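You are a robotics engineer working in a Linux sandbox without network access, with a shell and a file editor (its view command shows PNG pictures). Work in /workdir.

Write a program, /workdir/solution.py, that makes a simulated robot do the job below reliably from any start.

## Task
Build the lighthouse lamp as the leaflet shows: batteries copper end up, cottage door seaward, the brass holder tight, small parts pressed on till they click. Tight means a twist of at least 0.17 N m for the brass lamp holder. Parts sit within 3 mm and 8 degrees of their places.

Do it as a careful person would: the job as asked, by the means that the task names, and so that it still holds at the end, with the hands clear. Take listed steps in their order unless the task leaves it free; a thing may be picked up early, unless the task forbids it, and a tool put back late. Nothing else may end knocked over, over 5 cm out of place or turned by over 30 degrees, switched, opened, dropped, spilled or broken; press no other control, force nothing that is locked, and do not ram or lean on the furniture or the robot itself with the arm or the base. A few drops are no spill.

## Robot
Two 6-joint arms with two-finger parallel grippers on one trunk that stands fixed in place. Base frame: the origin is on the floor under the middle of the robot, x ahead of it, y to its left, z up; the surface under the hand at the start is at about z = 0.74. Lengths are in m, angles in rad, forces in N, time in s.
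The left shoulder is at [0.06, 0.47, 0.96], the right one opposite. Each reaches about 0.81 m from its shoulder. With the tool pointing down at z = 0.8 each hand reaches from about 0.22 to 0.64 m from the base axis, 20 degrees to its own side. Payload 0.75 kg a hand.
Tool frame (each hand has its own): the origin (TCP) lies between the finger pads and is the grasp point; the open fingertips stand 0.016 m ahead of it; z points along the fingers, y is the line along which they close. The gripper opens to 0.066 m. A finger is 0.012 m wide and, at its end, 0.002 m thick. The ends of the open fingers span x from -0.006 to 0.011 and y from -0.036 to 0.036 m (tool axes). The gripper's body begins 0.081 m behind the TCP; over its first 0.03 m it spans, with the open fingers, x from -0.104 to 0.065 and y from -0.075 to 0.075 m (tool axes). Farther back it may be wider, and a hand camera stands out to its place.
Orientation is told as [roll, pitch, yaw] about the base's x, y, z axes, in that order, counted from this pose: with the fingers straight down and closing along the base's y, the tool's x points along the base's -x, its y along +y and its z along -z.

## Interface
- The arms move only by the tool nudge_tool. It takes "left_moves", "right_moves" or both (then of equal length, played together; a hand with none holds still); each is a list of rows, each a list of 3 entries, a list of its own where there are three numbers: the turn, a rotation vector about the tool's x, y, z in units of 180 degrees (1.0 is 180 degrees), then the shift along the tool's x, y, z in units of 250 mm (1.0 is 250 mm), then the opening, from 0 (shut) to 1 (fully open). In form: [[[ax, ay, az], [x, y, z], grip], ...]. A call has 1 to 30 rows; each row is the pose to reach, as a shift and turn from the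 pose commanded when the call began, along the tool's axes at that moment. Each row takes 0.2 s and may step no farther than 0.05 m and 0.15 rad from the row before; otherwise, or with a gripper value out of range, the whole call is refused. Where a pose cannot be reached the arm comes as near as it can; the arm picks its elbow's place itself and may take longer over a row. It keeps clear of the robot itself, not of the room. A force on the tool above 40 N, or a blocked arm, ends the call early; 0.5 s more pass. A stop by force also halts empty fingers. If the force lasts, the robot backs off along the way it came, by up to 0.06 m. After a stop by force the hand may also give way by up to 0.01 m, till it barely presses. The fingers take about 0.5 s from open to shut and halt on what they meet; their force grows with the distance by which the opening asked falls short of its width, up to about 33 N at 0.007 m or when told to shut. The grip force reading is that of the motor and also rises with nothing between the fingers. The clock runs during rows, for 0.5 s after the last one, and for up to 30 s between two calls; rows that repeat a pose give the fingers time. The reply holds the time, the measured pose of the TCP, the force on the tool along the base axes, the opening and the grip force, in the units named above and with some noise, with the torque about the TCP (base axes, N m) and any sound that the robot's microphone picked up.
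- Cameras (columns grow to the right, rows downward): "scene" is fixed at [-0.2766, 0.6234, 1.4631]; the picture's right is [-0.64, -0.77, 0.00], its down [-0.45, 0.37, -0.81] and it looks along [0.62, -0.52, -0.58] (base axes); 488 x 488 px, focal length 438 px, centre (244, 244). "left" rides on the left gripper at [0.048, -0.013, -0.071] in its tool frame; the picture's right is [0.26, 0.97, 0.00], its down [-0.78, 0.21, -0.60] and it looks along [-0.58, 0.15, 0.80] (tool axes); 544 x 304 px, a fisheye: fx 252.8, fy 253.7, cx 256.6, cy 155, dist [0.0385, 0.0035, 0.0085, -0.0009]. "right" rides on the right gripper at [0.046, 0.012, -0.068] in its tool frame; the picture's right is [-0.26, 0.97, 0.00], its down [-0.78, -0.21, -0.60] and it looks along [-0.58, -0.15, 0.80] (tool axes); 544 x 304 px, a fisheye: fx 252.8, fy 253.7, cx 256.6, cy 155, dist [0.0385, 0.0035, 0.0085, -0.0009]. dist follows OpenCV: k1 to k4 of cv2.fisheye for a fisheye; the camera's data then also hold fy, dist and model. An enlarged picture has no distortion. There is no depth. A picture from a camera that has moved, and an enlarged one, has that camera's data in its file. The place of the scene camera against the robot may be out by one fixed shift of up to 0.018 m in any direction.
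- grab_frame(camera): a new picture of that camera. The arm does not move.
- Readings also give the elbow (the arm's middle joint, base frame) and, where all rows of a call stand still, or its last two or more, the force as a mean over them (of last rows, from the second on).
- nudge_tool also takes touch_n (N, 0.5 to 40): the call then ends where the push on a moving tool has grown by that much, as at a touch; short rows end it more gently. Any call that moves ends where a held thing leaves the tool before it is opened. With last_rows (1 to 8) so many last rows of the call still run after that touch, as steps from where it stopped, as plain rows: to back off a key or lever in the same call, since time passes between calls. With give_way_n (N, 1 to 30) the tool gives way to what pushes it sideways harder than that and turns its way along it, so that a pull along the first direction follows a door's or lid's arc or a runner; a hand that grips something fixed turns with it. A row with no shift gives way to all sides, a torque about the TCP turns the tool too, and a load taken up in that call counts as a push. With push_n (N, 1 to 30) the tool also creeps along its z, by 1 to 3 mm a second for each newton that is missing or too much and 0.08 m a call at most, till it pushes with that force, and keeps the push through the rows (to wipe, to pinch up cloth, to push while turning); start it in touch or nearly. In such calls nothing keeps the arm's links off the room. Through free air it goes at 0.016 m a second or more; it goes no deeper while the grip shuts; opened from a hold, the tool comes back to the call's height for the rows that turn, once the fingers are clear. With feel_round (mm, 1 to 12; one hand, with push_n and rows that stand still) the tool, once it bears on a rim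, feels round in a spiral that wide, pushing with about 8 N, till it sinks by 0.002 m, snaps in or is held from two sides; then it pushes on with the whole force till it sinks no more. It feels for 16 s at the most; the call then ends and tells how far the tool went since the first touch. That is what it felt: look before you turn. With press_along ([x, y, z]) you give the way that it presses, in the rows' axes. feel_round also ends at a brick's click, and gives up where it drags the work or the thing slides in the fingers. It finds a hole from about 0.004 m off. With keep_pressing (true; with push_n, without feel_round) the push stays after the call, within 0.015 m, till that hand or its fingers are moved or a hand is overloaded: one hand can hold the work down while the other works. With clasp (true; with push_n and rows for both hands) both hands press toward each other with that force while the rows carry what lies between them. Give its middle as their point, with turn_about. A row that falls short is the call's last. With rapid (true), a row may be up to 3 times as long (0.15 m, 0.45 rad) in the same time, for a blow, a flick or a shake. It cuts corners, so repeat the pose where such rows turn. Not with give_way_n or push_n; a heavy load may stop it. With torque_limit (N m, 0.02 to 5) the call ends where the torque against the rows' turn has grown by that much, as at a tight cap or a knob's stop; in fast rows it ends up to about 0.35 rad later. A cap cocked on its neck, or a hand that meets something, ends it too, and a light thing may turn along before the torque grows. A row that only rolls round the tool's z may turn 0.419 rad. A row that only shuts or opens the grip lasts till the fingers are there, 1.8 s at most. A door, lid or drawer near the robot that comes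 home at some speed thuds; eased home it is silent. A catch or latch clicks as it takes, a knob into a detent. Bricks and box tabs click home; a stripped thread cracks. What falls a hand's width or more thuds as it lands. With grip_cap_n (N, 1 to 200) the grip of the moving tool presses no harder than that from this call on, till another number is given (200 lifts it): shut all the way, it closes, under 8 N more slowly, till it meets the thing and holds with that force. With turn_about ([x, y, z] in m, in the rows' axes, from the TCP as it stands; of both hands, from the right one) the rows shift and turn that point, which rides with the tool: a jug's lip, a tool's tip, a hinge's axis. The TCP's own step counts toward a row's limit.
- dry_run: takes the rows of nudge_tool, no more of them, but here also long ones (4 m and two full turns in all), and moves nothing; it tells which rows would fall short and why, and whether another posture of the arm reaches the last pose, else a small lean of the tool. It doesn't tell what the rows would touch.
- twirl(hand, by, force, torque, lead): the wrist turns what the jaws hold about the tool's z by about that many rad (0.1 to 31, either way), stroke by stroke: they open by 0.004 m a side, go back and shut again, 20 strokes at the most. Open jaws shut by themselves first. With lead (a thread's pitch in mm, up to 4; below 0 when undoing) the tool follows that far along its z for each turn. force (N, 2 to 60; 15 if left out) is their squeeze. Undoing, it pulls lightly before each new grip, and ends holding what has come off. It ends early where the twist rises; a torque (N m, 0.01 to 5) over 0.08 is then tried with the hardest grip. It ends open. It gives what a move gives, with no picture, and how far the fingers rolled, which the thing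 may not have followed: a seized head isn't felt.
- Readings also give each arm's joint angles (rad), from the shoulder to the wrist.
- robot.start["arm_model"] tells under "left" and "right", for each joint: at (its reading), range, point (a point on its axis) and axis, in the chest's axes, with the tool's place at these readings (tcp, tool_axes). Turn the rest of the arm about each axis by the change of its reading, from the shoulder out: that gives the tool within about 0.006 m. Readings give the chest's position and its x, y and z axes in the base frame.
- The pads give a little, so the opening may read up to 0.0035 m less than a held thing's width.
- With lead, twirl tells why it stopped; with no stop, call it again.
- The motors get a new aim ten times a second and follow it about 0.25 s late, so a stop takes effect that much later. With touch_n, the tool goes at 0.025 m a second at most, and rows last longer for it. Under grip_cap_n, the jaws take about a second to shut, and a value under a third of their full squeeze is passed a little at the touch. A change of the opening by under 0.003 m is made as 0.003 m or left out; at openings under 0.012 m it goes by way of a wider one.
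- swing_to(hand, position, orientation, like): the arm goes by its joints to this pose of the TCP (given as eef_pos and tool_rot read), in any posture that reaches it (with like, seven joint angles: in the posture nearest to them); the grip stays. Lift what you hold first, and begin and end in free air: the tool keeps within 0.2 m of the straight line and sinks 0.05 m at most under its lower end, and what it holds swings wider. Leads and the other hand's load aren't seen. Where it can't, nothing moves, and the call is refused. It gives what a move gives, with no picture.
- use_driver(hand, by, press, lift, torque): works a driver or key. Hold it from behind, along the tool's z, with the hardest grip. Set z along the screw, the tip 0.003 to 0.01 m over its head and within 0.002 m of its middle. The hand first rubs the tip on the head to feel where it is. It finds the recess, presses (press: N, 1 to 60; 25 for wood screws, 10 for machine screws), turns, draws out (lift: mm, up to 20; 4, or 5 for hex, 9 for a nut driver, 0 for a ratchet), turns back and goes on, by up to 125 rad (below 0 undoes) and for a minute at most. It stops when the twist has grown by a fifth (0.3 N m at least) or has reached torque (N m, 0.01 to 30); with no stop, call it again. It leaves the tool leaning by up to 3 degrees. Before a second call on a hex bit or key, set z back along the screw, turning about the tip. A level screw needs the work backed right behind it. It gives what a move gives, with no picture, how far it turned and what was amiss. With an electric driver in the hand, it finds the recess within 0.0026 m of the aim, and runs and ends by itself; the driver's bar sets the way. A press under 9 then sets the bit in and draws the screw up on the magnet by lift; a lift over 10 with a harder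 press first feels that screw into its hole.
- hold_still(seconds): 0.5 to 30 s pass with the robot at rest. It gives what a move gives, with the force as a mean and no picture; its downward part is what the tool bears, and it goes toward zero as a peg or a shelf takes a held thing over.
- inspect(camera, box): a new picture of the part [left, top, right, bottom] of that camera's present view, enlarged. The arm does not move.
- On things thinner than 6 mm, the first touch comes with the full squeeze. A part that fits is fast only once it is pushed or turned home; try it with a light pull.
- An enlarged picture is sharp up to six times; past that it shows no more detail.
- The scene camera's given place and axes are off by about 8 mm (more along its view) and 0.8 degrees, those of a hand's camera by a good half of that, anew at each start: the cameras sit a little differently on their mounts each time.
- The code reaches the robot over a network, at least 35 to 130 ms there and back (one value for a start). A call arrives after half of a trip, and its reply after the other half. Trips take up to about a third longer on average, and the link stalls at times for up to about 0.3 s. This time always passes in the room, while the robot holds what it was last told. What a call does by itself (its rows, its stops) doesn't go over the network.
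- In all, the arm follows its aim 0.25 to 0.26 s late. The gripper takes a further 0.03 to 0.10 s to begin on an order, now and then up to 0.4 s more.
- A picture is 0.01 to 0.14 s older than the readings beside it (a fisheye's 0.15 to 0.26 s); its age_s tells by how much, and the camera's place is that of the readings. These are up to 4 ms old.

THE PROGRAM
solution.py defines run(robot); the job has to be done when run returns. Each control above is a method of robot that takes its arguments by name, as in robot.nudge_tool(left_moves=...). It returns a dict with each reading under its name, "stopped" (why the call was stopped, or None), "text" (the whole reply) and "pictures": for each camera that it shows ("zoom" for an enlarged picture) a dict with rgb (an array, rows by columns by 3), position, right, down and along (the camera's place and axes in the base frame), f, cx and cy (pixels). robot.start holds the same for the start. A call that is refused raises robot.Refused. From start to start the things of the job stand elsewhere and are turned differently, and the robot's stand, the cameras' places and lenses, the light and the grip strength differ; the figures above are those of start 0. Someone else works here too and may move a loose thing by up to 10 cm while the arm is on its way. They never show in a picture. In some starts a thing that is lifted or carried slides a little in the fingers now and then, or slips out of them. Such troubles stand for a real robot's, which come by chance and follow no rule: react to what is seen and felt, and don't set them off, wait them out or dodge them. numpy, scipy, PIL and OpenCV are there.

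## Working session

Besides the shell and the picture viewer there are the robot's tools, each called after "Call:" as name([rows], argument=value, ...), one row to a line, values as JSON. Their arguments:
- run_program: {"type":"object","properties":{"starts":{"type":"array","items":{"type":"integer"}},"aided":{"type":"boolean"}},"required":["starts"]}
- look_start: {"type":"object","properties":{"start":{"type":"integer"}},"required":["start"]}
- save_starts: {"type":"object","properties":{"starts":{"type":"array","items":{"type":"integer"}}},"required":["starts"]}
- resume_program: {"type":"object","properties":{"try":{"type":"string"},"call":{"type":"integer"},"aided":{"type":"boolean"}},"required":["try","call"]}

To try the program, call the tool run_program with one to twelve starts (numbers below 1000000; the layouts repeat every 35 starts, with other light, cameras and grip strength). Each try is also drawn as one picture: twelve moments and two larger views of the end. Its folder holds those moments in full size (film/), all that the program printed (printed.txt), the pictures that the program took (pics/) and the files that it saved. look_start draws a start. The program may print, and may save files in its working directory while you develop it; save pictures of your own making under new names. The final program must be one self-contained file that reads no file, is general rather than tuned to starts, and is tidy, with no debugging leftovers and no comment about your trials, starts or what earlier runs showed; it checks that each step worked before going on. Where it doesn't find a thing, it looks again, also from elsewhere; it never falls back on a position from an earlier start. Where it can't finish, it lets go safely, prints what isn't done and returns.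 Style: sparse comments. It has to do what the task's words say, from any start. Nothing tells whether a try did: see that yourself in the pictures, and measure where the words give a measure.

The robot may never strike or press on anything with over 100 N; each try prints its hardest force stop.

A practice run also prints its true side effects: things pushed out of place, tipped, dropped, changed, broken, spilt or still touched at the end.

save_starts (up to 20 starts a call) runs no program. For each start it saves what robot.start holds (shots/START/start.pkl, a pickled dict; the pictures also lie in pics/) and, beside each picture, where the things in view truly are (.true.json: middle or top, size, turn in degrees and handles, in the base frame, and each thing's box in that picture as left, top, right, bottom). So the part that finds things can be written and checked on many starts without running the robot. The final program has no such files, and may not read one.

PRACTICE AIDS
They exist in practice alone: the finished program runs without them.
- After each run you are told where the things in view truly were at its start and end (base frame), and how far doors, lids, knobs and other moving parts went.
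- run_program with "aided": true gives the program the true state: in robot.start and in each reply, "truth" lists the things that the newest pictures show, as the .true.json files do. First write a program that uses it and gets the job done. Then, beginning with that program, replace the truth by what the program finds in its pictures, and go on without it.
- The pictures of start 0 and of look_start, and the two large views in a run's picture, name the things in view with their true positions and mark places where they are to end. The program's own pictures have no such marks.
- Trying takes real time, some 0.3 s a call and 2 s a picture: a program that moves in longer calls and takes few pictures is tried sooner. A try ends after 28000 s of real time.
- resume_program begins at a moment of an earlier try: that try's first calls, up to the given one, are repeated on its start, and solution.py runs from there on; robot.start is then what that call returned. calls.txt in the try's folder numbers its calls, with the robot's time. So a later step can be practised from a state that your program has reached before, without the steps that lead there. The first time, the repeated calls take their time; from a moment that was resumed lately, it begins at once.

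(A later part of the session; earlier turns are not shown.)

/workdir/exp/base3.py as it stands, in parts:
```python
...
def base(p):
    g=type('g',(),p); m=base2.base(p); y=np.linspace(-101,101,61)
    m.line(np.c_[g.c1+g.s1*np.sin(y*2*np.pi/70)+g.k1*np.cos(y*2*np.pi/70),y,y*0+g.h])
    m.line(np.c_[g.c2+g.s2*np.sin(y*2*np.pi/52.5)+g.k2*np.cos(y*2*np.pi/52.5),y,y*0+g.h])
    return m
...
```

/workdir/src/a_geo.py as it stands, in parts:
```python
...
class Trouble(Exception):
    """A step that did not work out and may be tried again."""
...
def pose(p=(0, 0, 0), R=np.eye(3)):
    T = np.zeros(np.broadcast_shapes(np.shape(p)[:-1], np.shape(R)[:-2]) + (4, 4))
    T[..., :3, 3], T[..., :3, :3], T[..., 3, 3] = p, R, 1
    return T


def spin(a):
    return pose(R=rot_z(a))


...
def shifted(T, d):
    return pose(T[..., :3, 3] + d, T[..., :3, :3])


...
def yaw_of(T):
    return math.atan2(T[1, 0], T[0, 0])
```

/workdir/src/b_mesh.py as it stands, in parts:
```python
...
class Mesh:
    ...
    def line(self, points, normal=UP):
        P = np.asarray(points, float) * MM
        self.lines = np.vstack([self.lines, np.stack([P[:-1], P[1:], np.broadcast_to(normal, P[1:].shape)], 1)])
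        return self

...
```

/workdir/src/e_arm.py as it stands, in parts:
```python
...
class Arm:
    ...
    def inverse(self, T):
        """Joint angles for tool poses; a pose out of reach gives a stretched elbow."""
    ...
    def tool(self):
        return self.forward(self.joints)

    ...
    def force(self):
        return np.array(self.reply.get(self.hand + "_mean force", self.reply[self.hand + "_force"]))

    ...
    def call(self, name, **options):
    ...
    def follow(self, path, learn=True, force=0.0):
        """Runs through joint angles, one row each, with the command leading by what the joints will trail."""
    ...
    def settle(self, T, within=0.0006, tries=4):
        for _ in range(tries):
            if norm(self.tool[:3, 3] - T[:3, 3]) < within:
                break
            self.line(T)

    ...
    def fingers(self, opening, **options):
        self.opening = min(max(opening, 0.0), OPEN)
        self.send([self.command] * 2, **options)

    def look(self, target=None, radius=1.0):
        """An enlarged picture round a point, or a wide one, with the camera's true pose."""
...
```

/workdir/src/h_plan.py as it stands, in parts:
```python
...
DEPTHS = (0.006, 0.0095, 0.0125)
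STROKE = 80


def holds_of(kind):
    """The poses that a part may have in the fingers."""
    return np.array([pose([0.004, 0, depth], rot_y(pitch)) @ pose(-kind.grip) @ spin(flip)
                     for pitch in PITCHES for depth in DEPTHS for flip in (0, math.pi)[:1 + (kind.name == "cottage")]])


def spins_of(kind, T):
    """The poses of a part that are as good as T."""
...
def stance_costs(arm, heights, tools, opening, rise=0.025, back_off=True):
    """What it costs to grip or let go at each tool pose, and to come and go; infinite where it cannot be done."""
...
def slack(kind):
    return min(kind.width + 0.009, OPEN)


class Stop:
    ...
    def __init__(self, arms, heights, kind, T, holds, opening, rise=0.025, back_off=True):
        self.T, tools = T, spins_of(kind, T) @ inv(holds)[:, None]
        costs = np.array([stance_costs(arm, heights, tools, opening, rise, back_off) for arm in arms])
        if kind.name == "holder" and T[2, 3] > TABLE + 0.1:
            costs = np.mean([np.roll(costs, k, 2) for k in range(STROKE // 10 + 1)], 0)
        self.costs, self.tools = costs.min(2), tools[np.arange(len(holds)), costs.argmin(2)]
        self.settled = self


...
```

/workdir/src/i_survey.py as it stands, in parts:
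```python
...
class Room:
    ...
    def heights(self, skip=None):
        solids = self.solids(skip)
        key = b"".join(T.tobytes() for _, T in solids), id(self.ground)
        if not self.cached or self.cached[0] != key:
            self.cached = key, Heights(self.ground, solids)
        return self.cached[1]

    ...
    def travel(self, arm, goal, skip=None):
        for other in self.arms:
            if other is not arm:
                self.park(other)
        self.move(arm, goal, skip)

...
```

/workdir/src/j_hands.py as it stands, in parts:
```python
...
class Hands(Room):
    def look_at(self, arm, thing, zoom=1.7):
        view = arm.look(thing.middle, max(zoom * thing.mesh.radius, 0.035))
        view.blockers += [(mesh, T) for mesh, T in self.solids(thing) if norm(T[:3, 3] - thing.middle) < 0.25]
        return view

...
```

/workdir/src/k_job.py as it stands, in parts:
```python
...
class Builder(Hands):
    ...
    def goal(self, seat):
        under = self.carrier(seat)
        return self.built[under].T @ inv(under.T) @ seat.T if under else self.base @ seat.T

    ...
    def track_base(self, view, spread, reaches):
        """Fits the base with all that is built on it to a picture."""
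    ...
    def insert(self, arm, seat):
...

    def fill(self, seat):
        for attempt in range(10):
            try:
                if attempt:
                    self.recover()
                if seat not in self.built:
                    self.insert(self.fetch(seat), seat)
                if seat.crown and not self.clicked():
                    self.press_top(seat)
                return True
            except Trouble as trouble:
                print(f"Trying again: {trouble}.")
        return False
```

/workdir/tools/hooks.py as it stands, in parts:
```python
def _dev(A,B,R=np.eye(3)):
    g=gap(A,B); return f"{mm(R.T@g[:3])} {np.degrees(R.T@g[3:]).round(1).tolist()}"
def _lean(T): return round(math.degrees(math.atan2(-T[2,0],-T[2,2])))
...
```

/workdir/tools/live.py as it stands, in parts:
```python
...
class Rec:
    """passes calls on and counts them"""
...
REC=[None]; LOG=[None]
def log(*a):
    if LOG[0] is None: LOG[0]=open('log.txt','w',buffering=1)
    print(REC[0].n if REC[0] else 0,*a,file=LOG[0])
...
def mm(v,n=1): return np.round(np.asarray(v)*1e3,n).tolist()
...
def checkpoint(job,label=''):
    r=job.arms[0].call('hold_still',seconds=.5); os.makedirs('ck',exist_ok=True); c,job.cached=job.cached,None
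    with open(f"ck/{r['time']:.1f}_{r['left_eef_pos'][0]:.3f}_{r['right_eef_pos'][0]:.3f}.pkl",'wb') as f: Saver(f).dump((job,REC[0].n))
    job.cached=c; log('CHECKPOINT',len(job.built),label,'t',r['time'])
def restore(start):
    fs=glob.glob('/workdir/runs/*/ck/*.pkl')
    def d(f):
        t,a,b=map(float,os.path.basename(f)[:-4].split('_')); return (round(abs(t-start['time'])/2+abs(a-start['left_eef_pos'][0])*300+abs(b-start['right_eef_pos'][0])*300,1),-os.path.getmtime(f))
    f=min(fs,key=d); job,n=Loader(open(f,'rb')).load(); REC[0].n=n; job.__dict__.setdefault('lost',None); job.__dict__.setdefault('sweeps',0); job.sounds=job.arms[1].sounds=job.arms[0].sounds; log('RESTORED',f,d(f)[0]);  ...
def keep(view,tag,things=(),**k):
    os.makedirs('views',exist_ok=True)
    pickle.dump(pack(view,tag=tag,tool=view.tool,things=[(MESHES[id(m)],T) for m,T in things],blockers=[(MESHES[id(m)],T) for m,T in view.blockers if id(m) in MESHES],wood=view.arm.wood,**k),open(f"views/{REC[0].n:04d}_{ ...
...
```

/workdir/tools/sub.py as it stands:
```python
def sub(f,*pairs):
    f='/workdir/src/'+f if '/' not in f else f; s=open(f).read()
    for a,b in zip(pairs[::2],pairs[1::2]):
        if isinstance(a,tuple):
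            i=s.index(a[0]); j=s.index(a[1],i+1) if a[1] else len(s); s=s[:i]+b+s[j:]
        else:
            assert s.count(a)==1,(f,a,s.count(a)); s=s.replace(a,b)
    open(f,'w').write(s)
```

```bash
cd /workdir; ls runs | tail -3; grep -v "line z" runs/031_start5/log.txt | cut -c1-230
```

```text
029_start5
030_start5
031_start5
555 RESTORED /workdir/runs/030_start5/ck/960.1_0.479_0.239.pkl 0.0
555 PLAN holder [361.0, -46.0, 751.0] 0 left lean 15 halt None 0.4s
557   refit holder True 0.9 [0.3, 0.6, -0.6] [0.3, -0.4, 0.0]
562   hold 0.89 460 w 22.3 [-0.5, -0.2, 0.5] [0.0, 0.5, 0.0] at [4.1, -0.2, 12.2] lean 15
564   hold 0.97 507 w 22.3 [0.0, -0.0, -0.1] [0.0, 0.4, 0.1] at [4.2, -0.2, 12.1] lean 16
565   base 0.6 143 [0.5, -0.8, 1.2] [-0.2, 0.3, 1.4]
567   hold 0.97 499 w 22.3 [-0.0, 0.0, 0.1] [0.1, 0.1, 0.1] at [4.1, -0.1, 12.2] lean 16
567   base 0.82 53 [-0.6, 1.0, 1.1] [0.1, 0.1, -0.9]
568 CHECKPOINT 14 over rod t 978.7
573     sink z 185.3 err [-0.1, 0.7, -3.1] [0.4, 0.1, 0.2] [0.0, -1.0, 1.0]
573   ENTER 0 True [-0.1, 0.7, 3.3] [0.4, 0.1, 0.2] [0.0, -1.0, 1.0]
573 entered pos [-0.1, 0.7, 3.3] yaw 40 tilt [ 0.1 -0.4] F [ 0. -1.  1.] tq [-0.3  -0.25 -0.05] tz -0.037 lag [5.2, -7.5, -11.8, -7.8, 10.7, 6.5] w 22.3 28.0
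574   hold 0.96 499 w 22.3 [-0.2, -0.0, 0.1] [0.3, 0.7, -0.1] at [3.9, -0.1, 12.2] lean 16
574 entered pos [-0.1, 0.6, 3.3] yaw 40 tilt [ 0.8 -0. ] F [ 0. -1.  1.] tq [-0.3  -0.25 -0.05] tz -0.037 lag [5.2, -7.5, -11.8, -7.8, 10.7, 6.5] w 22.3 28.0
575 stroke 0 -40 pos [0.2, 1.0, 3.0] yaw 1 tilt [ 0.4 -0.3] F [ 4. -4.  3.] tq [0.12 0.01 0.01] tz 0.015 lag [3.7, -28.5, -9.5, -12.2, 6.1, 16.0] w 22.3 28.3
576 stroke 0 -80 pos [0.9, 1.9, 2.8] yaw -40 tilt [ 0.2 -0.9] F [-4.  4.  2.] tq [-0.04 -0.17  0.05] tz -0.004 lag [0.9, -0.7, -19.1, -7.0, 7.3, 1.6] w 22.1 28.0
577   hold 0.96 493 w 22.1 [-0.0, -0.0, -0.0] [-0.1, 0.0, -0.2] at [3.9, -0.1, 12.2] lean 16
577   seen pos [0.9, 1.9, 2.8] yaw -40 tilt [ 0.2 -0.9] F [-4.  4.  2.] tq [-0.04 -0.17  0.05] tz -0.004 lag [0.9, -0.7, -19.1, -7.0, 7.3, 1.6] w 22.1 28.0
578     press 0.5 z 181.6 err [-0.0, -0.1, 0.0] [-0.0, -0.1, 0.0] [2.0, -1.0, 6.0] w 22.1
581   free 0.96 [-0.9, 0.6, 4.0] [0.1, 0.8, 0.2]
583   back pos [-0.7, 0.2, 1.8] yaw 40 tilt [1.1 0.3] F [-1.  2.  1.] tq [-0.01 -0.05 -0.01] tz 0.007 lag [4.5, -6.7, -12.4, 0.4, 2.0, 2.3] w 33.2 0.1
584   shut pos [-0.5, 0.3, 1.5] yaw 40 tilt [1.  0.3] F [ 1. -1.  7.] tq [0.11 0.13 0.01] tz 0.021 lag [4.3, -4.8, -17.3, -0.7, 7.0, 2.8] w 22.7 27.6
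585 stroke 1 -40 pos [-0.0, 1.4, 1.5] yaw 1 tilt [ 0.6 -0.4] F [ 5. -4.  2.] tq [ 0.14 -0.05  0.01] tz 0.03 lag [2.6, -29.1, -6.8, -9.0, 1.1, 5.9] w 22.7 28.1
586 stroke 1 -80 pos [0.7, 2.2, 1.2] yaw -39 tilt [ 0.2 -0.9] F [-3.  3.  3.] tq [ 0.   -0.05  0.05] tz -0.035 lag [1.6, 3.0, -25.0, -9.4, 11.8, 13.1] w 22.7 27.7
587   hold 0.96 491 w 22.7 [-0.7, 0.0, -1.4] [-0.0, 0.1, 0.2] at [3.2, -0.1, 10.9] lean 16
587   seen pos [0.8, 2.0, 2.7] yaw -39 tilt [ 0.1 -1. ] F [-3.  3.  3.] tq [ 0.   -0.05  0.05] tz -0.035 lag [1.6, 3.0, -25.0, -9.4, 11.8, 13.1] w 22.7 27.7
588     press 0.5 z 180.1 err [0.1, 0.0, -0.0] [-0.1, -0.0, -0.2] [2.0, -1.0, 5.0] w 22.7
591   free 0.96 [-0.3, 0.7, 3.2] [-0.1, 0.7, 0.2]
593   back pos [1.3, 0.7, 4.8] yaw 40 tilt [ 0.8 -0. ] F [-4.  5. -1.] tq [-0.08 -0.03 -0.04] tz 0.016 lag [5.3, -9.9, -17.8, -1.2, 1.4, 1.6] w 32.5 0.1
594   shut pos [1.4, 0.5, 4.8] yaw 40 tilt [0.8 0.1] F [-2.  2.  2.] tq [ 0.18  0.09 -0.04] tz 0.089 lag [4.8, -9.8, -17.9, 0.2, 3.2, 0.7] w 22.9 27.6
595 stroke 2 -40 pos [1.1, 0.4, 4.9] yaw 1 tilt [ 0.5 -0.5] F [ 6. -5. -2.] tq [-0.05 -0.17  0.02] tz -0.001 lag [3.2, -34.7, -1.8, -10.9, 2.6, 12.2] w 22.9 27.9
596 stroke 2 -80 pos [0.9, 0.6, 4.4] yaw -40 tilt [ 0.3 -0.9] F [-3.  2.  1.] tq [-0.04 -0.23  0.03] tz 0.032 lag [1.1, -5.8, -14.7, -3.6, 6.6, 2.5] w 22.9 27.9
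597   hold 0.95 503 w 22.9 [2.0, -0.0, 1.5] [-0.1, -0.2, 0.1] at [5.3, -0.1, 12.4] lean 16
597   seen pos [0.7, 2.1, 2.4] yaw -40 tilt [ 0.2 -0.8] F [-3.  2.  1.] tq [-0.04 -0.23  0.03] tz 0.032 lag [1.1, -5.8, -14.7, -3.6, 6.6, 2.5] w 22.9 27.9
598     press 0.5 z 181.7 err [-0.1, -0.0, 0.1] [-0.0, -0.0, 0.0] [1.0, -1.0, 2.0] w 22.9
601   free 0.97 [-0.6, 0.6, 3.2] [0.0, 1.1, 0.1]
602   back pos [-0.7, -0.3, 1.5] yaw 40 tilt [0.7 0.3] F [-1.  1.  0.] tq [0.05 0.06 0.01] tz 0.004 lag [4.2, -7.5, -24.6, -1.1, 10.8, 6.1] w 33.0 0.0
603   shut pos [-0.4, 0.3, 1.1] yaw 40 tilt [0.7 0.2] F [-1.  1.  1.] tq [-0.02 -0.11 -0.05] tz 0.042 lag [3.5, -7.8, -25.5, -2.2, 10.7, 4.9] w 22.9 27.6
604 stroke 3 -40 pos [-0.1, 1.4, 1.0] yaw 0 tilt [ 0.4 -0.2] F [ 5. -4. -0.] tq [-0.1  -0.07  0.04] tz -0.048 lag [1.1, -31.0, -2.6, -4.8, 2.3, 7.4] w 22.9 27.8
605 stroke 3 -80 pos [0.9, 2.1, 0.8] yaw -39 tilt [-0.1 -0.7] F [-3.  4.  3.] tq [-0.07 -0.13  0.04] tz -0.007 lag [2.0, 0.0, -18.6, -7.1, 10.2, 7.6] w 22.9 28.5
606   hold 0.97 512 w 22.9 [-0.8, -0.0, -1.4] [0.3, 0.2, 0.3] at [4.5, -0.2, 11.0] lean 16
606   seen pos [0.9, 1.8, 2.3] yaw -40 tilt [ 0.1 -0.9] F [-3.  4.  3.] tq [-0.07 -0.13  0.04] tz -0.007 lag [2.0, 0.0, -18.6, -7.1, 10.2, 7.6] w 22.9 28.5
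607     press 0.5 z 180.1 err [0.1, -0.1, -0.1] [0.1, 0.0, -0.1] [2.0, -1.0, 5.0] w 22.9
610   free 0.97 [-0.5, 0.7, 3.2] [-0.0, 0.7, 0.2]
612   back pos [-1.1, 1.8, -0.9] yaw 40 tilt [ 1. -0.] F [ 1. -2.  1.] tq [0.04 0.1  0.06] tz -0.046 lag [-0.8, -8.1, -20.1, 1.1, 6.5, 1.4] w 32.8 0.0
613   shut pos [-1.6, 0.8, -1.0] yaw 40 tilt [1. 0.] F [ 1. -0.  0.] tq [-0.13 -0.03 -0.04] tz 0.002 lag [0.7, -9.1, -18.6, 1.5, 6.5, 2.7] w 22.3 28.4
614 stroke 4 -40 pos [-1.0, 2.2, -0.8] yaw 0 tilt [ 0.7 -0.6] F [ 5. -5.  0.] tq [ 0.09 -0.05 -0.01] tz 0.038 lag [2.5, -30.1, -7.5, -8.4, 0.8, 4.5] w 22.3 27.8
615 stroke 4 -80 pos [0.4, 3.5, -1.3] yaw -40 tilt [ 0.4 -1. ] F [-5.  5.  3.] tq [-0.14 -0.21  0.03] tz 0.021 lag [-0.8, -0.2, -22.7, -3.8, 7.9, 1.0] w 22.1 28.3
616   hold 0.97 487 w 22.1 [-2.1, 0.0, -2.6] [-0.2, -0.0, -0.0] at [2.4, -0.1, 8.4] lean 16
616   seen pos [0.7, 2.2, 1.8] yaw -40 tilt [ 0.2 -1. ] F [-5.  5.  3.] tq [-0.14 -0.21  0.03] tz 0.021 lag [-0.8, -0.2, -22.7, -3.8, 7.9, 1.0] w 22.1 28.3
617     press 0.5 z 176.5 err [0.0, 0.0, 0.0] [0.0, 0.0, 0.0] [2.0, -2.0, 7.0] w 22.1
620   free 0.97 [-0.4, 0.3, 2.8] [-0.0, 0.6, 0.3]
622   back pos [0.1, -0.1, 5.7] yaw 40 tilt [0.7 0. ] F [ 4. -4. -1.] tq [ 0.02  0.   -0.03] tz 0.034 lag [6.9, -36.6, -18.2, -6.4, 6.7, 5.1] w 33.2 0.2
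623   shut pos [0.5, 1.0, 5.8] yaw 40 tilt [ 0.8 -0.1] F [ 3. -3. -0.] tq [-0.03 -0.09  0.01] tz -0.018 lag [5.3, -37.2, -16.3, -6.1, 2.6, 5.1] w 22.5 28.1
624 stroke 5 -40 pos [0.2, 1.7, 5.7] yaw 0 tilt [ 0.7 -1. ] F [ 7. -6.  1.] tq [ 0.19 -0.04  0.03] tz 0.019 lag [2.1, -36.4, -6.7, -8.5, 1.3, 2.7] w 22.3 28.1
625 stroke 5 -80 pos [0.7, 2.3, 5.7] yaw -40 tilt [ 0.4 -1.4] F [-2.  2.  1.] tq [ 0.08 -0.01 -0.01] tz 0.016 lag [0.6, -8.4, -16.1, -8.2, 2.5, 3.9] w 22.3 28.0
626   hold 0.96 483 w 22.3 [1.1, -0.0, 3.8] [-0.1, -0.5, -0.0] at [3.5, -0.2, 12.2] lean 16
626   seen pos [0.7, 2.2, 1.8] yaw -40 tilt [ 0.2 -1. ] F [-2.  2.  1.] tq [ 0.08 -0.01 -0.01] tz 0.016 lag [0.6, -8.4, -16.1, -8.2, 2.5, 3.9] w 22.3 28.0
627     press 0.5 z 180.5 err [-0.0, -0.0, 0.1] [-0.1, -0.0, -0.1] [3.0, -3.0, 3.0] w 22.3
630   free 0.97 [-0.6, 1.1, 2.8] [0.2, 0.8, 0.2]
632   back pos [0.2, 1.0, -0.4] yaw 40 tilt [ 0.7 -0.2] F [-1.  1.  1.] tq [-0.06 -0.03 -0.01] tz -0.007 lag [5.2, -10.4, -12.6, -2.6, 0.2, 2.4] w 33.2 0.0
633   shut pos [0.2, 0.8, -0.5] yaw 40 tilt [ 0.7 -0.1] F [-1.  1.  1.] tq [-0.03 -0.02 -0.01] tz 0.001 lag [4.7, -9.0, -15.5, -0.9, 3.7, -0.3] w 22.9 28.0
634 stroke 6 -40 pos [0.6, 1.3, -0.6] yaw 0 tilt [ 0.1 -0.5] F [ 5. -4.  2.] tq [0.15 0.   0.01] tz 0.023 lag [2.7, -31.3, -3.7, -10.3, -1.9, 11.3] w 22.7 27.8
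635 stroke 6 -80 pos [1.0, 1.6, -1.2] yaw -40 tilt [ 0.  -0.5] F [-3.  3.  3.] tq [ 0.01 -0.22  0.03] tz 0.031 lag [-0.8, -1.4, -19.1, -3.1, 6.1, 0.3] w 22.7 28.0
636   hold 0.95 495 w 22.7 [-0.3, 0.0, -2.6] [0.2, 0.5, 0.2] at [3.2, -0.1, 9.6] lean 16
636   seen pos [0.8, 2.2, 1.4] yaw -40 tilt [ 0.2 -1. ] F [-3.  3.  3.] tq [ 0.01 -0.22  0.03] tz 0.031 lag [-0.8, -1.4, -19.1, -3.1, 6.1, 0.3] w 22.7 28.0
637     press 0.5 z 177.5 err [-0.0, -0.0, 0.0] [-0.2, -0.3, -0.0] [4.0, -3.0, 6.0] w 22.7
640   free 0.97 [-0.3, 1.0, 2.2] [-0.1, 0.7, 0.0]
642   back pos [0.9, 0.3, 5.9] yaw 40 tilt [0.7 0.2] F [-2.  3.  0.] tq [-0.02 -0.05  0.03] tz -0.034 lag [4.8, -5.5, -24.4, -0.9, 6.7, 0.5] w 32.5 0.1
643   shut pos [0.8, 0.7, 5.8] yaw 40 tilt [0.7 0.1] F [-4.  4. -0.] tq [-0.16 -0.12 -0.08] tz 0.031 lag [5.0, -7.5, -21.0, -2.3, 2.1, 5.7] w 23.1 27.9
644 stroke 7 -40 pos [0.8, 1.4, 5.6] yaw 0 tilt [ 0.6 -0.7] F [ 8. -7.  1.] tq [ 0.16 -0.01  0.02] tz 0.017 lag [0.9, -35.4, -5.1, -6.5, 3.9, 4.4] w 23.1 27.9
645 stroke 7 -80 pos [1.0, 1.4, 5.6] yaw -40 tilt [ 0.1 -1.1] F [-2.  2.  0.] tq [ 0.1  -0.14  0.03] tz 0.014 lag [0.9, -5.6, -18.3, -4.8, 9.6, -1.7] w 22.9 27.4
646   hold 0.97 503 w 22.9 [1.8, 0.0, 3.9] [0.1, 0.1, 0.1] at [5.0, -0.1, 13.5] lean 16
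646   seen pos [0.9, 2.1, 1.4] yaw -41 tilt [ 0.2 -1.2] F [-2.  2.  0.] tq [ 0.1  -0.14  0.03] tz 0.014 lag [0.9, -5.6, -18.3, -4.8, 9.6, -1.7] w 22.9 27.4
647     press 0.5 z 181.7 err [0.1, -0.1, 0.0] [-0.1, -0.1, 0.1] [2.0, -1.0, 5.0] w 22.9
650   free 0.96 [-0.6, 0.9, 2.2] [-0.0, 0.9, 0.2]
652   back pos [-1.1, -0.2, 0.3] yaw 40 tilt [0.8 0.2] F [-4.  4. -1.] tq [-0.01 -0.09 -0.01] tz 0.007 lag [8.0, -3.8, -30.1, -9.3, 9.7, 6.7] w 33.0 0.0
653   shut pos [-0.8, 0.6, 0.2] yaw 40 tilt [1.3 0.2] F [-5.  6. -0.] tq [ 0.13 -0.01  0.05] tz -0.013 lag [3.9, -8.7, -19.8, -1.5, -0.9, 1.8] w 22.9 28.1
654 stroke 8 -40 pos [-0.1, 2.1, -0.0] yaw 0 tilt [ 0.5 -0.4] F [ 5. -5.  3.] tq [0.12 0.01 0.  ] tz 0.025 lag [1.8, -23.8, -12.9, -9.0, 8.1, 10.7] w 22.7 27.6
655 stroke 8 -80 pos [0.8, 3.0, -0.2] yaw -40 tilt [ 0.3 -1.1] F [-4.  4.  3.] tq [ 0.06 -0.18  0.  ] tz 0.052 lag [-0.5, 0.3, -15.6, -4.7, 2.1, 6.9] w 22.7 28.0
656   hold 0.96 505 w 22.7 [-1.1, -0.0, -1.1] [-0.0, -0.3, 0.3] at [4.0, -0.1, 12.4] lean 16
656   seen pos [1.0, 2.2, 1.1] yaw -40 tilt [ 0.2 -0.8] F [-4.  4.  3.] tq [ 0.06 -0.18  0.  ] tz 0.052 lag [-0.5, 0.3, -15.6, -4.7, 2.1, 6.9] w 22.7 28.0
657     press 0.5 z 180.1 err [-0.0, -0.0, -0.0] [-0.2, -0.2, 0.1] [4.0, -2.0, 5.0] w 22.7
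660   free 0.97 [-0.2, 0.8, 1.9] [-0.1, 0.7, 0.1]
661   back pos [0.4, 0.4, 1.0] yaw 40 tilt [0.8 0.4] F [-4.  4. -0.] tq [ 0.07 -0.03 -0.02] tz 0.039 lag [4.4, -4.2, -29.3, -3.5, 9.8, 7.9] w 32.8 0.1
662   shut pos [0.9, 0.6, 1.6] yaw 40 tilt [1.1 0.2] F [-5.  6.  0.] tq [-0.21 -0.12 -0.04] tz -0.019 lag [3.3, -10.7, -14.8, -2.0, -3.2, 7.0] w 22.1 28.0
663 stroke 9 -40 pos [1.0, 1.3, 1.6] yaw 0 tilt [ 0.4 -0.4] F [ 6. -6. -1.] tq [ 0.01 -0.2   0.04] tz -0.001 lag [1.6, -31.5, -2.5, -9.0, 0.3, 12.6] w 22.1 28.3
664 stroke 9 -80 pos [1.6, 1.6, 0.9] yaw -40 tilt [-0.2 -0.7] F [-2.  2.  3.] tq [ 0.05 -0.02  0.06] tz -0.049 lag [1.5, 4.4, -29.4, -8.8, 21.0, 15.0] w 22.1 28.1
665   hold 0.95 488 w 22.1 [0.7, -0.0, 0.1] [0.1, 0.2, -0.1] at [4.6, -0.2, 12.5] lean 16
665   seen pos [1.4, 2.2, 0.7] yaw -40 tilt [-0.  -0.9] F [-2.  2.  3.] tq [ 0.05 -0.02  0.06] tz -0.049 lag [1.5, 4.4, -29.4, -8.8, 21.0, 15.0] w 22.1 28.1
666     press 0.5 z 180.0 err [0.2, -0.2, 0.0] [0.1, 0.1, 0.5] [3.0, -2.0, 7.0] w 22.1
669   free 0.97 [-0.4, 1.0, 1.7] [0.0, 0.8, 0.2]
671   back pos [-0.0, -0.6, 1.2] yaw 39 tilt [1.  0.4] F [-4.  4. -1.] tq [-0.05  0.02  0.02] tz -0.033 lag [4.8, -7.5, -20.8, 2.8, -1.8, 5.6] w 33.2 0.0
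672   shut pos [1.3, 0.3, 1.1] yaw 39 tilt [0.9 0.4] F [-4.  4.  1.] tq [-0.12  0.09 -0.02] tz -0.014 lag [2.4, -8.5, -19.8, 2.0, -1.3, 2.5] w 22.3 28.6
675 CHECKPOINT 15 end t 1162.5
```

```bash
cd /workdir; python3 - <<'E'
import sys; sys.path.insert(0,'tools')
from sub import sub
sub('h_plan.py','''        if kind.name == "holder" and T[2, 3] > TABLE + 0.1:
            costs = np.mean([np.roll(costs, k, 2) for k in range(STROKE // 10 + 1)], 0)
''','','''STROKE = 80
''','')
sub('k_job.py','''    def fill(self, seat):''','''    def stroke_on(self, thing):
        """The arm, its first tool pose and the angle of the best stroke for turning a part clockwise."""
        holds = holds_of(thing.kind)[2::3]
        tools = spins_of(thing.kind, thing.T) @ inv(holds)[:, None]
        costs = np.array([stance_costs(arm, self.heights(thing), tools, slack(thing.kind), 0.025, False) for arm in self.arms])
        steps = np.arange(3, 19)
        means = np.array([np.mean([np.roll(costs, k, 2) for k in range(count + 1)], 0) + 16 / count for count in steps])
        if not np.isfinite(means.min()):
            raise Trouble(f"the {thing.kind.name} cannot be turned")
        count, k, hold, first = np.unravel_index(means.argmin(), means.shape)
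        return self.arms[k], tools[hold, first], math.radians(10 * steps[count])

    def fill(self, seat):''')
E
cat > solution.py <<'E'
import sys; sys.path.insert(0,'/workdir/tools')
from live import *
import live, traceback
def st(job,arm,tool,tag,n=0):
    tq=[np.array(arm.reply[arm.hand+'_wrist_torque'])]
    for _ in range(n): arm.call('hold_still',seconds=.5); tq.append(np.array(arm.reply[arm.hand+'_wrist_torque']))
    tq=np.mean(tq,0)
    log(tag,live._dev(arm.tool,tool),'F',arm.force.round(),'tq',tq.round(2),'tz',round(tq@arm.tool[:3,2],3),'lag',mm(arm.inverse(arm.command)-arm.joints+arm.offsets),'w',mm(arm.width))
def run(robot):
    REC[0]=rb=Rec(robot)
    try:
        job=restore(robot.start); seat=SEATS[14]; thing=job.built[seat]; thing.T=shifted(job.goal(seat),UP*0.002)
        arm,first,turn=job.stroke_on(thing); log(arm.hand,live._lean(first),math.degrees(turn))
        first=inv(thing.T)@first
        job.travel(arm,arm.inverse(shifted(thing.T@first,UP*0.025)),thing)
        def at(t): return thing.T@spin(t)@first
        arm.line(at(0),0.006)
        for k in range(13):
            f=job.track_base(arm.look(job.base[:3,3],1.0),0.004,(16,8,4,3))
            v=job.look_at(arm,thing)
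            f=Fit(v,seat.kind.mesh,thing.T,[0.001,0.001,0.002,0.01,0.01,0.01],(14,7,4,3)); keep(v,'free holder',[(seat.kind.mesh,f.T)])
            log('  free',round(f.score,2),live._dev(f.T,job.goal(seat)),'base',mm(job.base[:2,3]),round(math.degrees(yaw_of(job.base)),1))
            thing.T=pose(f.T[:3,3],thing.T[:3,:3])
            arm.settle(at(0),0.001,2)
            arm.fingers(0); st(job,arm,at(0),'  shut')
            for a,b in ((0,-turn/2),(-turn/2,-turn)):
                arm.follow(arm.inverse(np.array([at(t) for t in np.linspace(a,b,9)[1:]])),force=3); st(job,arm,at(b),f'stroke {k} {math.degrees(b):.0f}',3 if k>4 else 0)
            arm.fingers(slack(seat.kind))
            arm.follow(arm.inverse(np.array([at(t) for t in np.linspace(-turn,0,14)[1:]])),learn=False)
            if k in (4,6,8): checkpoint(job)
        log(arm.reply['text'])
        arm.line(shifted(arm.tool,UP*0.04))
        checkpoint(job,'end')
    except Exception: log(traceback.format_exc()[-900:])
E
```

```text
(no output)
```

Call:
resume_program(try="031_start5", call=675)

```text
start 5: the program ran to its end; ended at 1279 s after 52 calls; force stops 1, the hardest at 40 N; side effects: light gallery is still touched; picture: runs/032_start5/film.png
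truly, at the start (base frame, m): tower ring middle [0.578, 0.216, 0.754], turned -131.0 degrees; tower ring middle [0.378, 0.156, 0.754], turned -157.0 degrees; tower ring middle [0.583, 0.453, 0.754], turned 66.0 degrees; tower ring middle [0.587, 0.07, 0.754], turned 157.0 degrees; tower ring middle [0.41, 0.391, 0.754], turned -137.0 degrees; night light battery middle [0.609, -0.176, 0.765], turned 6.0 degrees; night light battery middle [0.624, -0.037, 0.765], turned -112.0 degrees; night light battery middle [0.491, -0.137, 0.765], turned 5.0 degrees; lighthouse gallery middle [0.419, 0.28, 0.749], turned -107.0 degrees; lantern glass middle [0.577, 0.358, 0.767], turned 84.0 degrees; lantern dome middle [0.279, 0.259, 0.759], turned -160.0 degrees; toy cottage middle [0.312, -0.139, 0.769], turned 87.0 degrees; cottage roof middle [0.534, -0.438, 0.758], turned 163.0 degrees; brass lamp holder middle [0.356, -0.051, 0.751], turned 97.0 degrees; night light bulb middle [0.578, -0.062, 0.748], turned 15.0 degrees; brass finial middle [0.25, 0.052, 0.747], turned 131.0 degrees
truly, at the end (base frame, m): tower ring middle [0.494, 0.059, 0.782], turned 98.0 degrees; tower ring middle [0.493, 0.059, 0.804], turned 71.0 degrees; tower ring middle [0.492, 0.059, 0.826], turned 32.0 degrees; tower ring middle [0.493, 0.06, 0.848], turned -120.0 degrees; tower ring middle [0.493, 0.06, 0.87], turned 65.0 degrees; night light battery middle [0.496, -0.021, 0.787], turned -32.0 degrees; lighthouse gallery middle [0.493, 0.06, 0.887], turned 1.0 degrees; lantern glass middle [0.577, 0.358, 0.767], turned 84.0 degrees; lantern dome middle [0.279, 0.259, 0.759], turned -160.0 degrees; toy cottage middle [0.496, -0.042, 0.791], turned -93.0 degrees; cottage roof middle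 [0.496, -0.042, 0.832], turned -93.0 degrees; brass lamp holder middle [0.494, 0.059, 0.901], turned 123.0 degrees; night light bulb middle [0.578, -0.062, 0.748], turned 15.0 degrees; brass finial middle [0.25, 0.052, 0.747], turned 131.0 degrees; toy buoy middle [0.428, 0.019, 0.777], turned 97.0 degrees; chimney pot middle [0.496, -0.042, 0.853], turned -95.0 degrees
```

```bash
cd /workdir; grep -v "line z" runs/032_start5/log.txt | cut -c1-200
```

```text
675 RESTORED /workdir/runs/031_start5/ck/1162.5_0.478_0.239.pkl 0.1
675 left 15 150.0
678   base 0.63 112 [2.8, 0.5, 0.1] [0.2, 0.5, 2.1]
679   free 0.95 [-0.1, -0.7, 1.7] [-0.2, 0.3, -0.0] base [466.8, 7.9] 3.0
681   shut [0.2, -0.4, -0.8] [-0.1, -0.1, -0.1] F [-2.  1.  2.] tq [0.18 0.21 0.04] tz 0.03 lag [4.1, -5.8, -29.0, 2.4, 11.7, 0.9] w 22.3
682 stroke 0 -75 [0.3, 1.8, -1.0] [0.2, 0.1, 0.1] F [ 5. -5.  1.] tq [ 0.09 -0.07  0.  ] tz 0.029 lag [-0.1, -32.2, -4.7, -3.4, -0.8, 2.0] w 22.1
683 stroke 0 -150 [2.3, 2.4, -1.6] [0.2, -0.2, 0.3] F [-4.  4.  1.] tq [-0.04 -0.33  0.05] tz 0.031 lag [-1.7, -3.7, -18.4, -5.2, 8.0, 1.8] w 22.1
686   base 0.64 111 [0.2, 0.2, 0.0] [-0.0, 0.2, 0.3]
687   free 0.94 [-0.2, -0.4, 1.1] [-0.2, 0.5, 0.2] base [467.0, 8.1] 3.3
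690   shut [-0.7, -0.2, 0.2] [-0.1, -0.1, -0.0] F [ 8. -9.  0.] tq [0.18 0.06 0.  ] tz 0.048 lag [5.9, -34.6, -19.0, 1.3, 7.9, 9.7] w 22.3
691 stroke 1 -75 [0.2, 1.9, 0.3] [0.2, -0.0, 0.2] F [ 3. -3.  3.] tq [0.22 0.05 0.02] tz 0.015 lag [0.9, -30.6, -3.2, -6.3, -3.8, 5.9] w 22.3
692 stroke 1 -150 [2.5, 3.2, -0.4] [0.1, -0.4, 0.5] F [-3.  3.  2.] tq [ 0.03 -0.23  0.08] tz -0.028 lag [-2.8, 5.9, -32.8, -6.2, 17.4, 3.0] w 22.1
695   base 0.64 109 [0.3, 0.7, 0.2] [-0.2, 0.1, 0.4]
696   free 0.93 [-0.1, -0.5, 0.6] [-0.3, 0.3, 0.1] base [467.3, 8.8] 3.7
699   shut [1.1, 0.8, 0.4] [-0.0, -0.0, 0.0] F [-3.  4. -0.] tq [-0.08 -0.07 -0.04] tz 0.011 lag [-2.3, -6.2, -23.8, 1.7, 7.2, 0.5] w 22.5
700 stroke 2 -75 [0.6, 1.4, 0.1] [0.0, -0.6, -0.1] F [ 7. -6.  2.] tq [ 0.2  -0.03  0.  ] tz 0.046 lag [2.0, -26.3, -13.2, -9.9, 10.8, 2.6] w 22.3
701 stroke 2 -150 [1.6, 1.7, -0.6] [0.2, -0.2, 0.2] F [-4.  4.  2.] tq [ 0.   -0.32  0.05] tz 0.025 lag [-0.0, -3.5, -15.3, -5.3, 5.3, 3.2] w 22.1
704   base 0.69 109 [0.2, 1.1, 0.0] [-0.1, 0.1, 0.5]
705   free 0.93 [-0.1, -1.0, 0.4] [-0.3, 0.4, 0.1] base [467.5, 9.9] 4.3
708   shut [0.3, -0.0, 3.0] [-0.3, -0.3, 0.0] F [-1.  0. -3.] tq [-0.08 -0.07  0.01] tz -0.037 lag [3.0, -29.1, -33.7, 4.2, 7.6, 2.7] w 22.7
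709 stroke 3 -75 [0.1, 1.2, 2.5] [-0.1, -0.4, 0.3] F [ 5. -4.  4.] tq [0.17 0.03 0.  ] tz 0.03 lag [2.3, -23.3, -10.3, -7.7, 5.5, 8.6] w 22.3
710 stroke 3 -150 [1.7, 1.7, 2.1] [0.1, -0.4, 0.4] F [-4.  4.  4.] tq [ 0.   -0.04  0.05] tz -0.039 lag [0.2, 1.7, -16.2, -6.4, 5.7, 6.2] w 22.3
713   base 0.73 112 [-0.6, -0.2, 0.7] [-0.2, 0.1, -0.1]
714   free 0.93 [-0.2, -0.5, 0.0] [-0.1, 0.4, 0.2] base [466.9, 9.7] 4.1
716   shut [-0.4, 0.3, -0.3] [0.0, 0.1, -0.4] F [ 5. -6. -0.] tq [ 0.1   0.08 -0.02] tz 0.052 lag [2.9, -30.0, -24.9, 5.8, 10.6, 0.9] w 22.5
717 stroke 4 -75 [0.1, 1.9, -0.3] [-0.1, 0.0, 1.8] F [ 5. -5.  2.] tq [0.08 0.05 0.26] tz -0.243 lag [2.0, -28.4, -9.3, -9.6, 3.2, 36.2] w 22.1
718 stroke 4 -150 [1.7, 2.1, -2.3] [0.3, 0.0, 0.6] F [-3.  3.  2.] tq [ 0.03 -0.01  0.03] tz -0.03 lag [-1.1, -6.0, -16.5, -4.5, 5.9, 8.4] w 22.5
721 CHECKPOINT 15  t 1270.6
722   base 0.71 117 [0.1, 0.7, 1.0] [-0.2, 0.0, 0.6]
723   free 0.94 [-0.1, -0.3, -0.1] [-0.2, 0.2, 0.2] base [467.1, 10.3] 4.8
726   shut [-1.6, -0.4, -1.3] [-0.4, 0.2, 0.1] F [ 4. -4. -0.] tq [-0.05 -0.04  0.02] tz -0.035 lag [4.4, -25.8, -36.9, 5.0, 17.6, 6.7] w 22.9
727    REPLY nudge_tool stopped in row 14 (left hand): the held thing left the tool; the commanded pose is now the measured one stopped in row 14 (left hand): the held thing left the tool; the command
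727 Traceback (most recent call last):
  File "solution.py", line 27, in run
    arm.follow(arm.inverse(np.array([at(t) for t in np.linspace(a,b,9)[1:]])),force=3); st(job,arm,at(b),f'stroke {k} {math.degrees(b):.0f}',3 if k>4 else 0)
    ~~~~~~~~~~^^^^^^^^^^^^^^^^^^^^^^^^^^^^^^^^^^^^^^^^^^^^^^^^^^^^^^^^^^^^^^^^^^^^^^^^
  File "/workdir/src/e_arm.py", line 152, in follow
    raise Trouble(f"the {self.hand} arm was held up")
live.Trouble: the left arm was held up
```

```bash
cd /workdir; tail -22 runs/032_start5/calls.txt | cut -c1-420; ls runs/032_start5/film; cat runs/032_start5/printed.txt | head; grep -n "REPLY" runs/032_start5/log.txt | cut -c1-700
```

```text
706 1230.7 s nudge_tool
707 1232.1 s nudge_tool
708 1233.3 s nudge_tool
709 1237.7 s nudge_tool
710 1242.1 s nudge_tool
711 1243.9 s nudge_tool
712 1250.3 s nudge_tool
713 1250.4 s inspect
714 1250.6 s inspect
715 1252.1 s nudge_tool
716 1253.3 s nudge_tool
717 1257.7 s nudge_tool
718 1262.1 s nudge_tool
719 1263.1 s nudge_tool
720 1269.5 s nudge_tool
721 1270.6 s hold_still
722 1270.7 s inspect
723 1270.9 s inspect
724 1272.4 s nudge_tool
725 1273.8 s nudge_tool
726 1275.0 s nudge_tool
727 1278.7 s nudge_tool
00_0s.png
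01_36s.png
02_91s.png
03_156s.png
04_225s.png
05_315s.png
06_432s.png
07_599s.png
08_825s.png
09_968s.png
10_1130s.png
11_1279s.png
32:727    REPLY nudge_tool stopped in row 14 (left hand): the held thing left the tool; the commanded pose is now the measured one stopped in row 14 (left hand): the held thing left the tool; the commanded pose is now the measured one
```

View /workdir/runs/032_start5/film.png

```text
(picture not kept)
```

```bash
cd /workdir; cat > solution.py <<'E'
import sys; sys.path.insert(0,'/workdir/tools')
from live import *
import live, traceback
def st(job,arm,tool,tag,n=0):
    tq=[np.array(arm.reply[arm.hand+'_wrist_torque'])]
    for _ in range(n): arm.call('hold_still',seconds=.5); tq.append(np.array(arm.reply[arm.hand+'_wrist_torque']))
    tq=np.mean(tq,0)
    log(tag,live._dev(arm.tool,tool),'F',arm.force.round(),'tq',tq.round(2),'tz',round(tq@arm.tool[:3,2],3),'lag5',mm(arm.inverse(arm.command)-arm.joints+arm.offsets)[5],'w',mm(arm.width))
    return tq
def run(robot):
    REC[0]=rb=Rec(robot)
    try:
        job=restore(robot.start); seat=SEATS[14]; thing=job.built[seat]; thing.T=shifted(job.goal(seat),UP*0.002)
        arm,first,turn=job.stroke_on(thing); log(arm.hand,live._lean(first),math.degrees(turn))
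        first=inv(thing.T)@first
        job.travel(arm,arm.inverse(shifted(thing.T@first,UP*0.025)),thing)
        def at(t): return thing.T@spin(t)@first
        arm.line(at(0),0.006); fine=0
        for k in range(7):
            v=job.look_at(arm,thing)
            f=Fit(v,seat.kind.mesh,thing.T,[0.001,0.001,0.002,0.01,0.01,0.01],(14,7,4,3)); keep(v,'free holder',[(seat.kind.mesh,f.T)])
            log('  free',round(f.score,2),live._dev(f.T,job.goal(seat)))
            thing.T=pose(f.T[:3,3],thing.T[:3,:3])
            if k==3: checkpoint(job)
            arm.settle(at(0),0.001,2)
            arm.fingers(0); st(job,arm,at(0),'  shut')
            hold=inv(arm.tool)@thing.T; t=0
            while t<turn-.01 and fine<22:
                step=min(math.radians(3 if fine else 15 if k>2 else 50),turn-t)
                off=(arm.tool@hold)[:3,3]-thing.T[:3,3]
                own=pose(-hold[:3,:3].T@hold[:3,3],first[:3,:3])
                path=[shifted(thing.T@spin(-a)@own,off) for a in np.linspace(t,t+step,math.ceil(step/.09)+1)[1:]]
                arm.follow(arm.inverse(np.array(path)),force=2); t+=step
                tq=st(job,arm,path[-1],f'{k} {math.degrees(t):.0f} off {mm(off)}',2 if fine else 0)
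                if fine or (k>2 and gap(arm.tool,path[-1])[5]>0.013): fine+=1
            arm.fingers(slack(seat.kind))
            if fine>=22: break
            arm.follow(arm.inverse(np.array([at(t) for t in np.linspace(-turn,0,14)[1:]])),learn=False)
        log(arm.reply['text'])
        arm.line(shifted(arm.tool,UP*0.04))
        checkpoint(job,'end')
    except Exception: log(traceback.format_exc()[-900:])
E
```

```text
(no output)
```

Call:
resume_program(try="031_start5", call=675)

```text
start 5: the program ran to its end; ended at 1351 s after 118 calls; force stops 0; side effects: none; picture: runs/033_start5/film.png
truly, at the start (base frame, m): tower ring middle [0.578, 0.216, 0.754], turned -131.0 degrees; tower ring middle [0.378, 0.156, 0.754], turned -157.0 degrees; tower ring middle [0.583, 0.453, 0.754], turned 66.0 degrees; tower ring middle [0.587, 0.07, 0.754], turned 157.0 degrees; tower ring middle [0.41, 0.391, 0.754], turned -137.0 degrees; night light battery middle [0.609, -0.176, 0.765], turned 6.0 degrees; night light battery middle [0.624, -0.037, 0.765], turned -112.0 degrees; night light battery middle [0.491, -0.137, 0.765], turned 5.0 degrees; lighthouse gallery middle [0.419, 0.28, 0.749], turned -107.0 degrees; lantern glass middle [0.577, 0.358, 0.767], turned 84.0 degrees; lantern dome middle [0.279, 0.259, 0.759], turned -160.0 degrees; toy cottage middle [0.312, -0.139, 0.769], turned 87.0 degrees; cottage roof middle [0.534, -0.438, 0.758], turned 163.0 degrees; brass lamp holder middle [0.356, -0.051, 0.751], turned 97.0 degrees; night light bulb middle [0.578, -0.062, 0.748], turned 15.0 degrees; brass finial middle [0.25, 0.052, 0.747], turned 131.0 degrees
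truly, at the end (base frame, m): tower ring middle [0.477, 0.059, 0.782], turned 104.0 degrees; tower ring middle [0.477, 0.059, 0.804], turned 75.0 degrees; tower ring middle [0.476, 0.059, 0.826], turned 37.0 degrees; tower ring middle [0.477, 0.06, 0.848], turned -115.0 degrees; tower ring middle [0.477, 0.061, 0.87], turned 70.0 degrees; lighthouse gallery middle [0.477, 0.061, 0.887], turned 7.0 degrees; lantern glass middle [0.577, 0.358, 0.767], turned 84.0 degrees; lantern dome middle [0.279, 0.259, 0.759], turned -160.0 degrees; toy cottage middle [0.488, -0.041, 0.791], turned -88.0 degrees; cottage roof middle [0.488, -0.04, 0.832], turned -88.0 degrees; brass lamp holder middle [0.478, 0.06, 0.901], turned 128.0 degrees; night light bulb middle [0.578, -0.062, 0.748], turned 15.0 degrees; brass finial middle [0.25, 0.052, 0.747], turned 131.0 degrees; toy buoy middle [0.415, 0.013, 0.777], turned 102.0 degrees; chimney pot middle [0.488, -0.04, 0.853], turned -89.0 degrees; toy boat middle [0.421, -0.048, 0.772], turned -87.0 degrees
```

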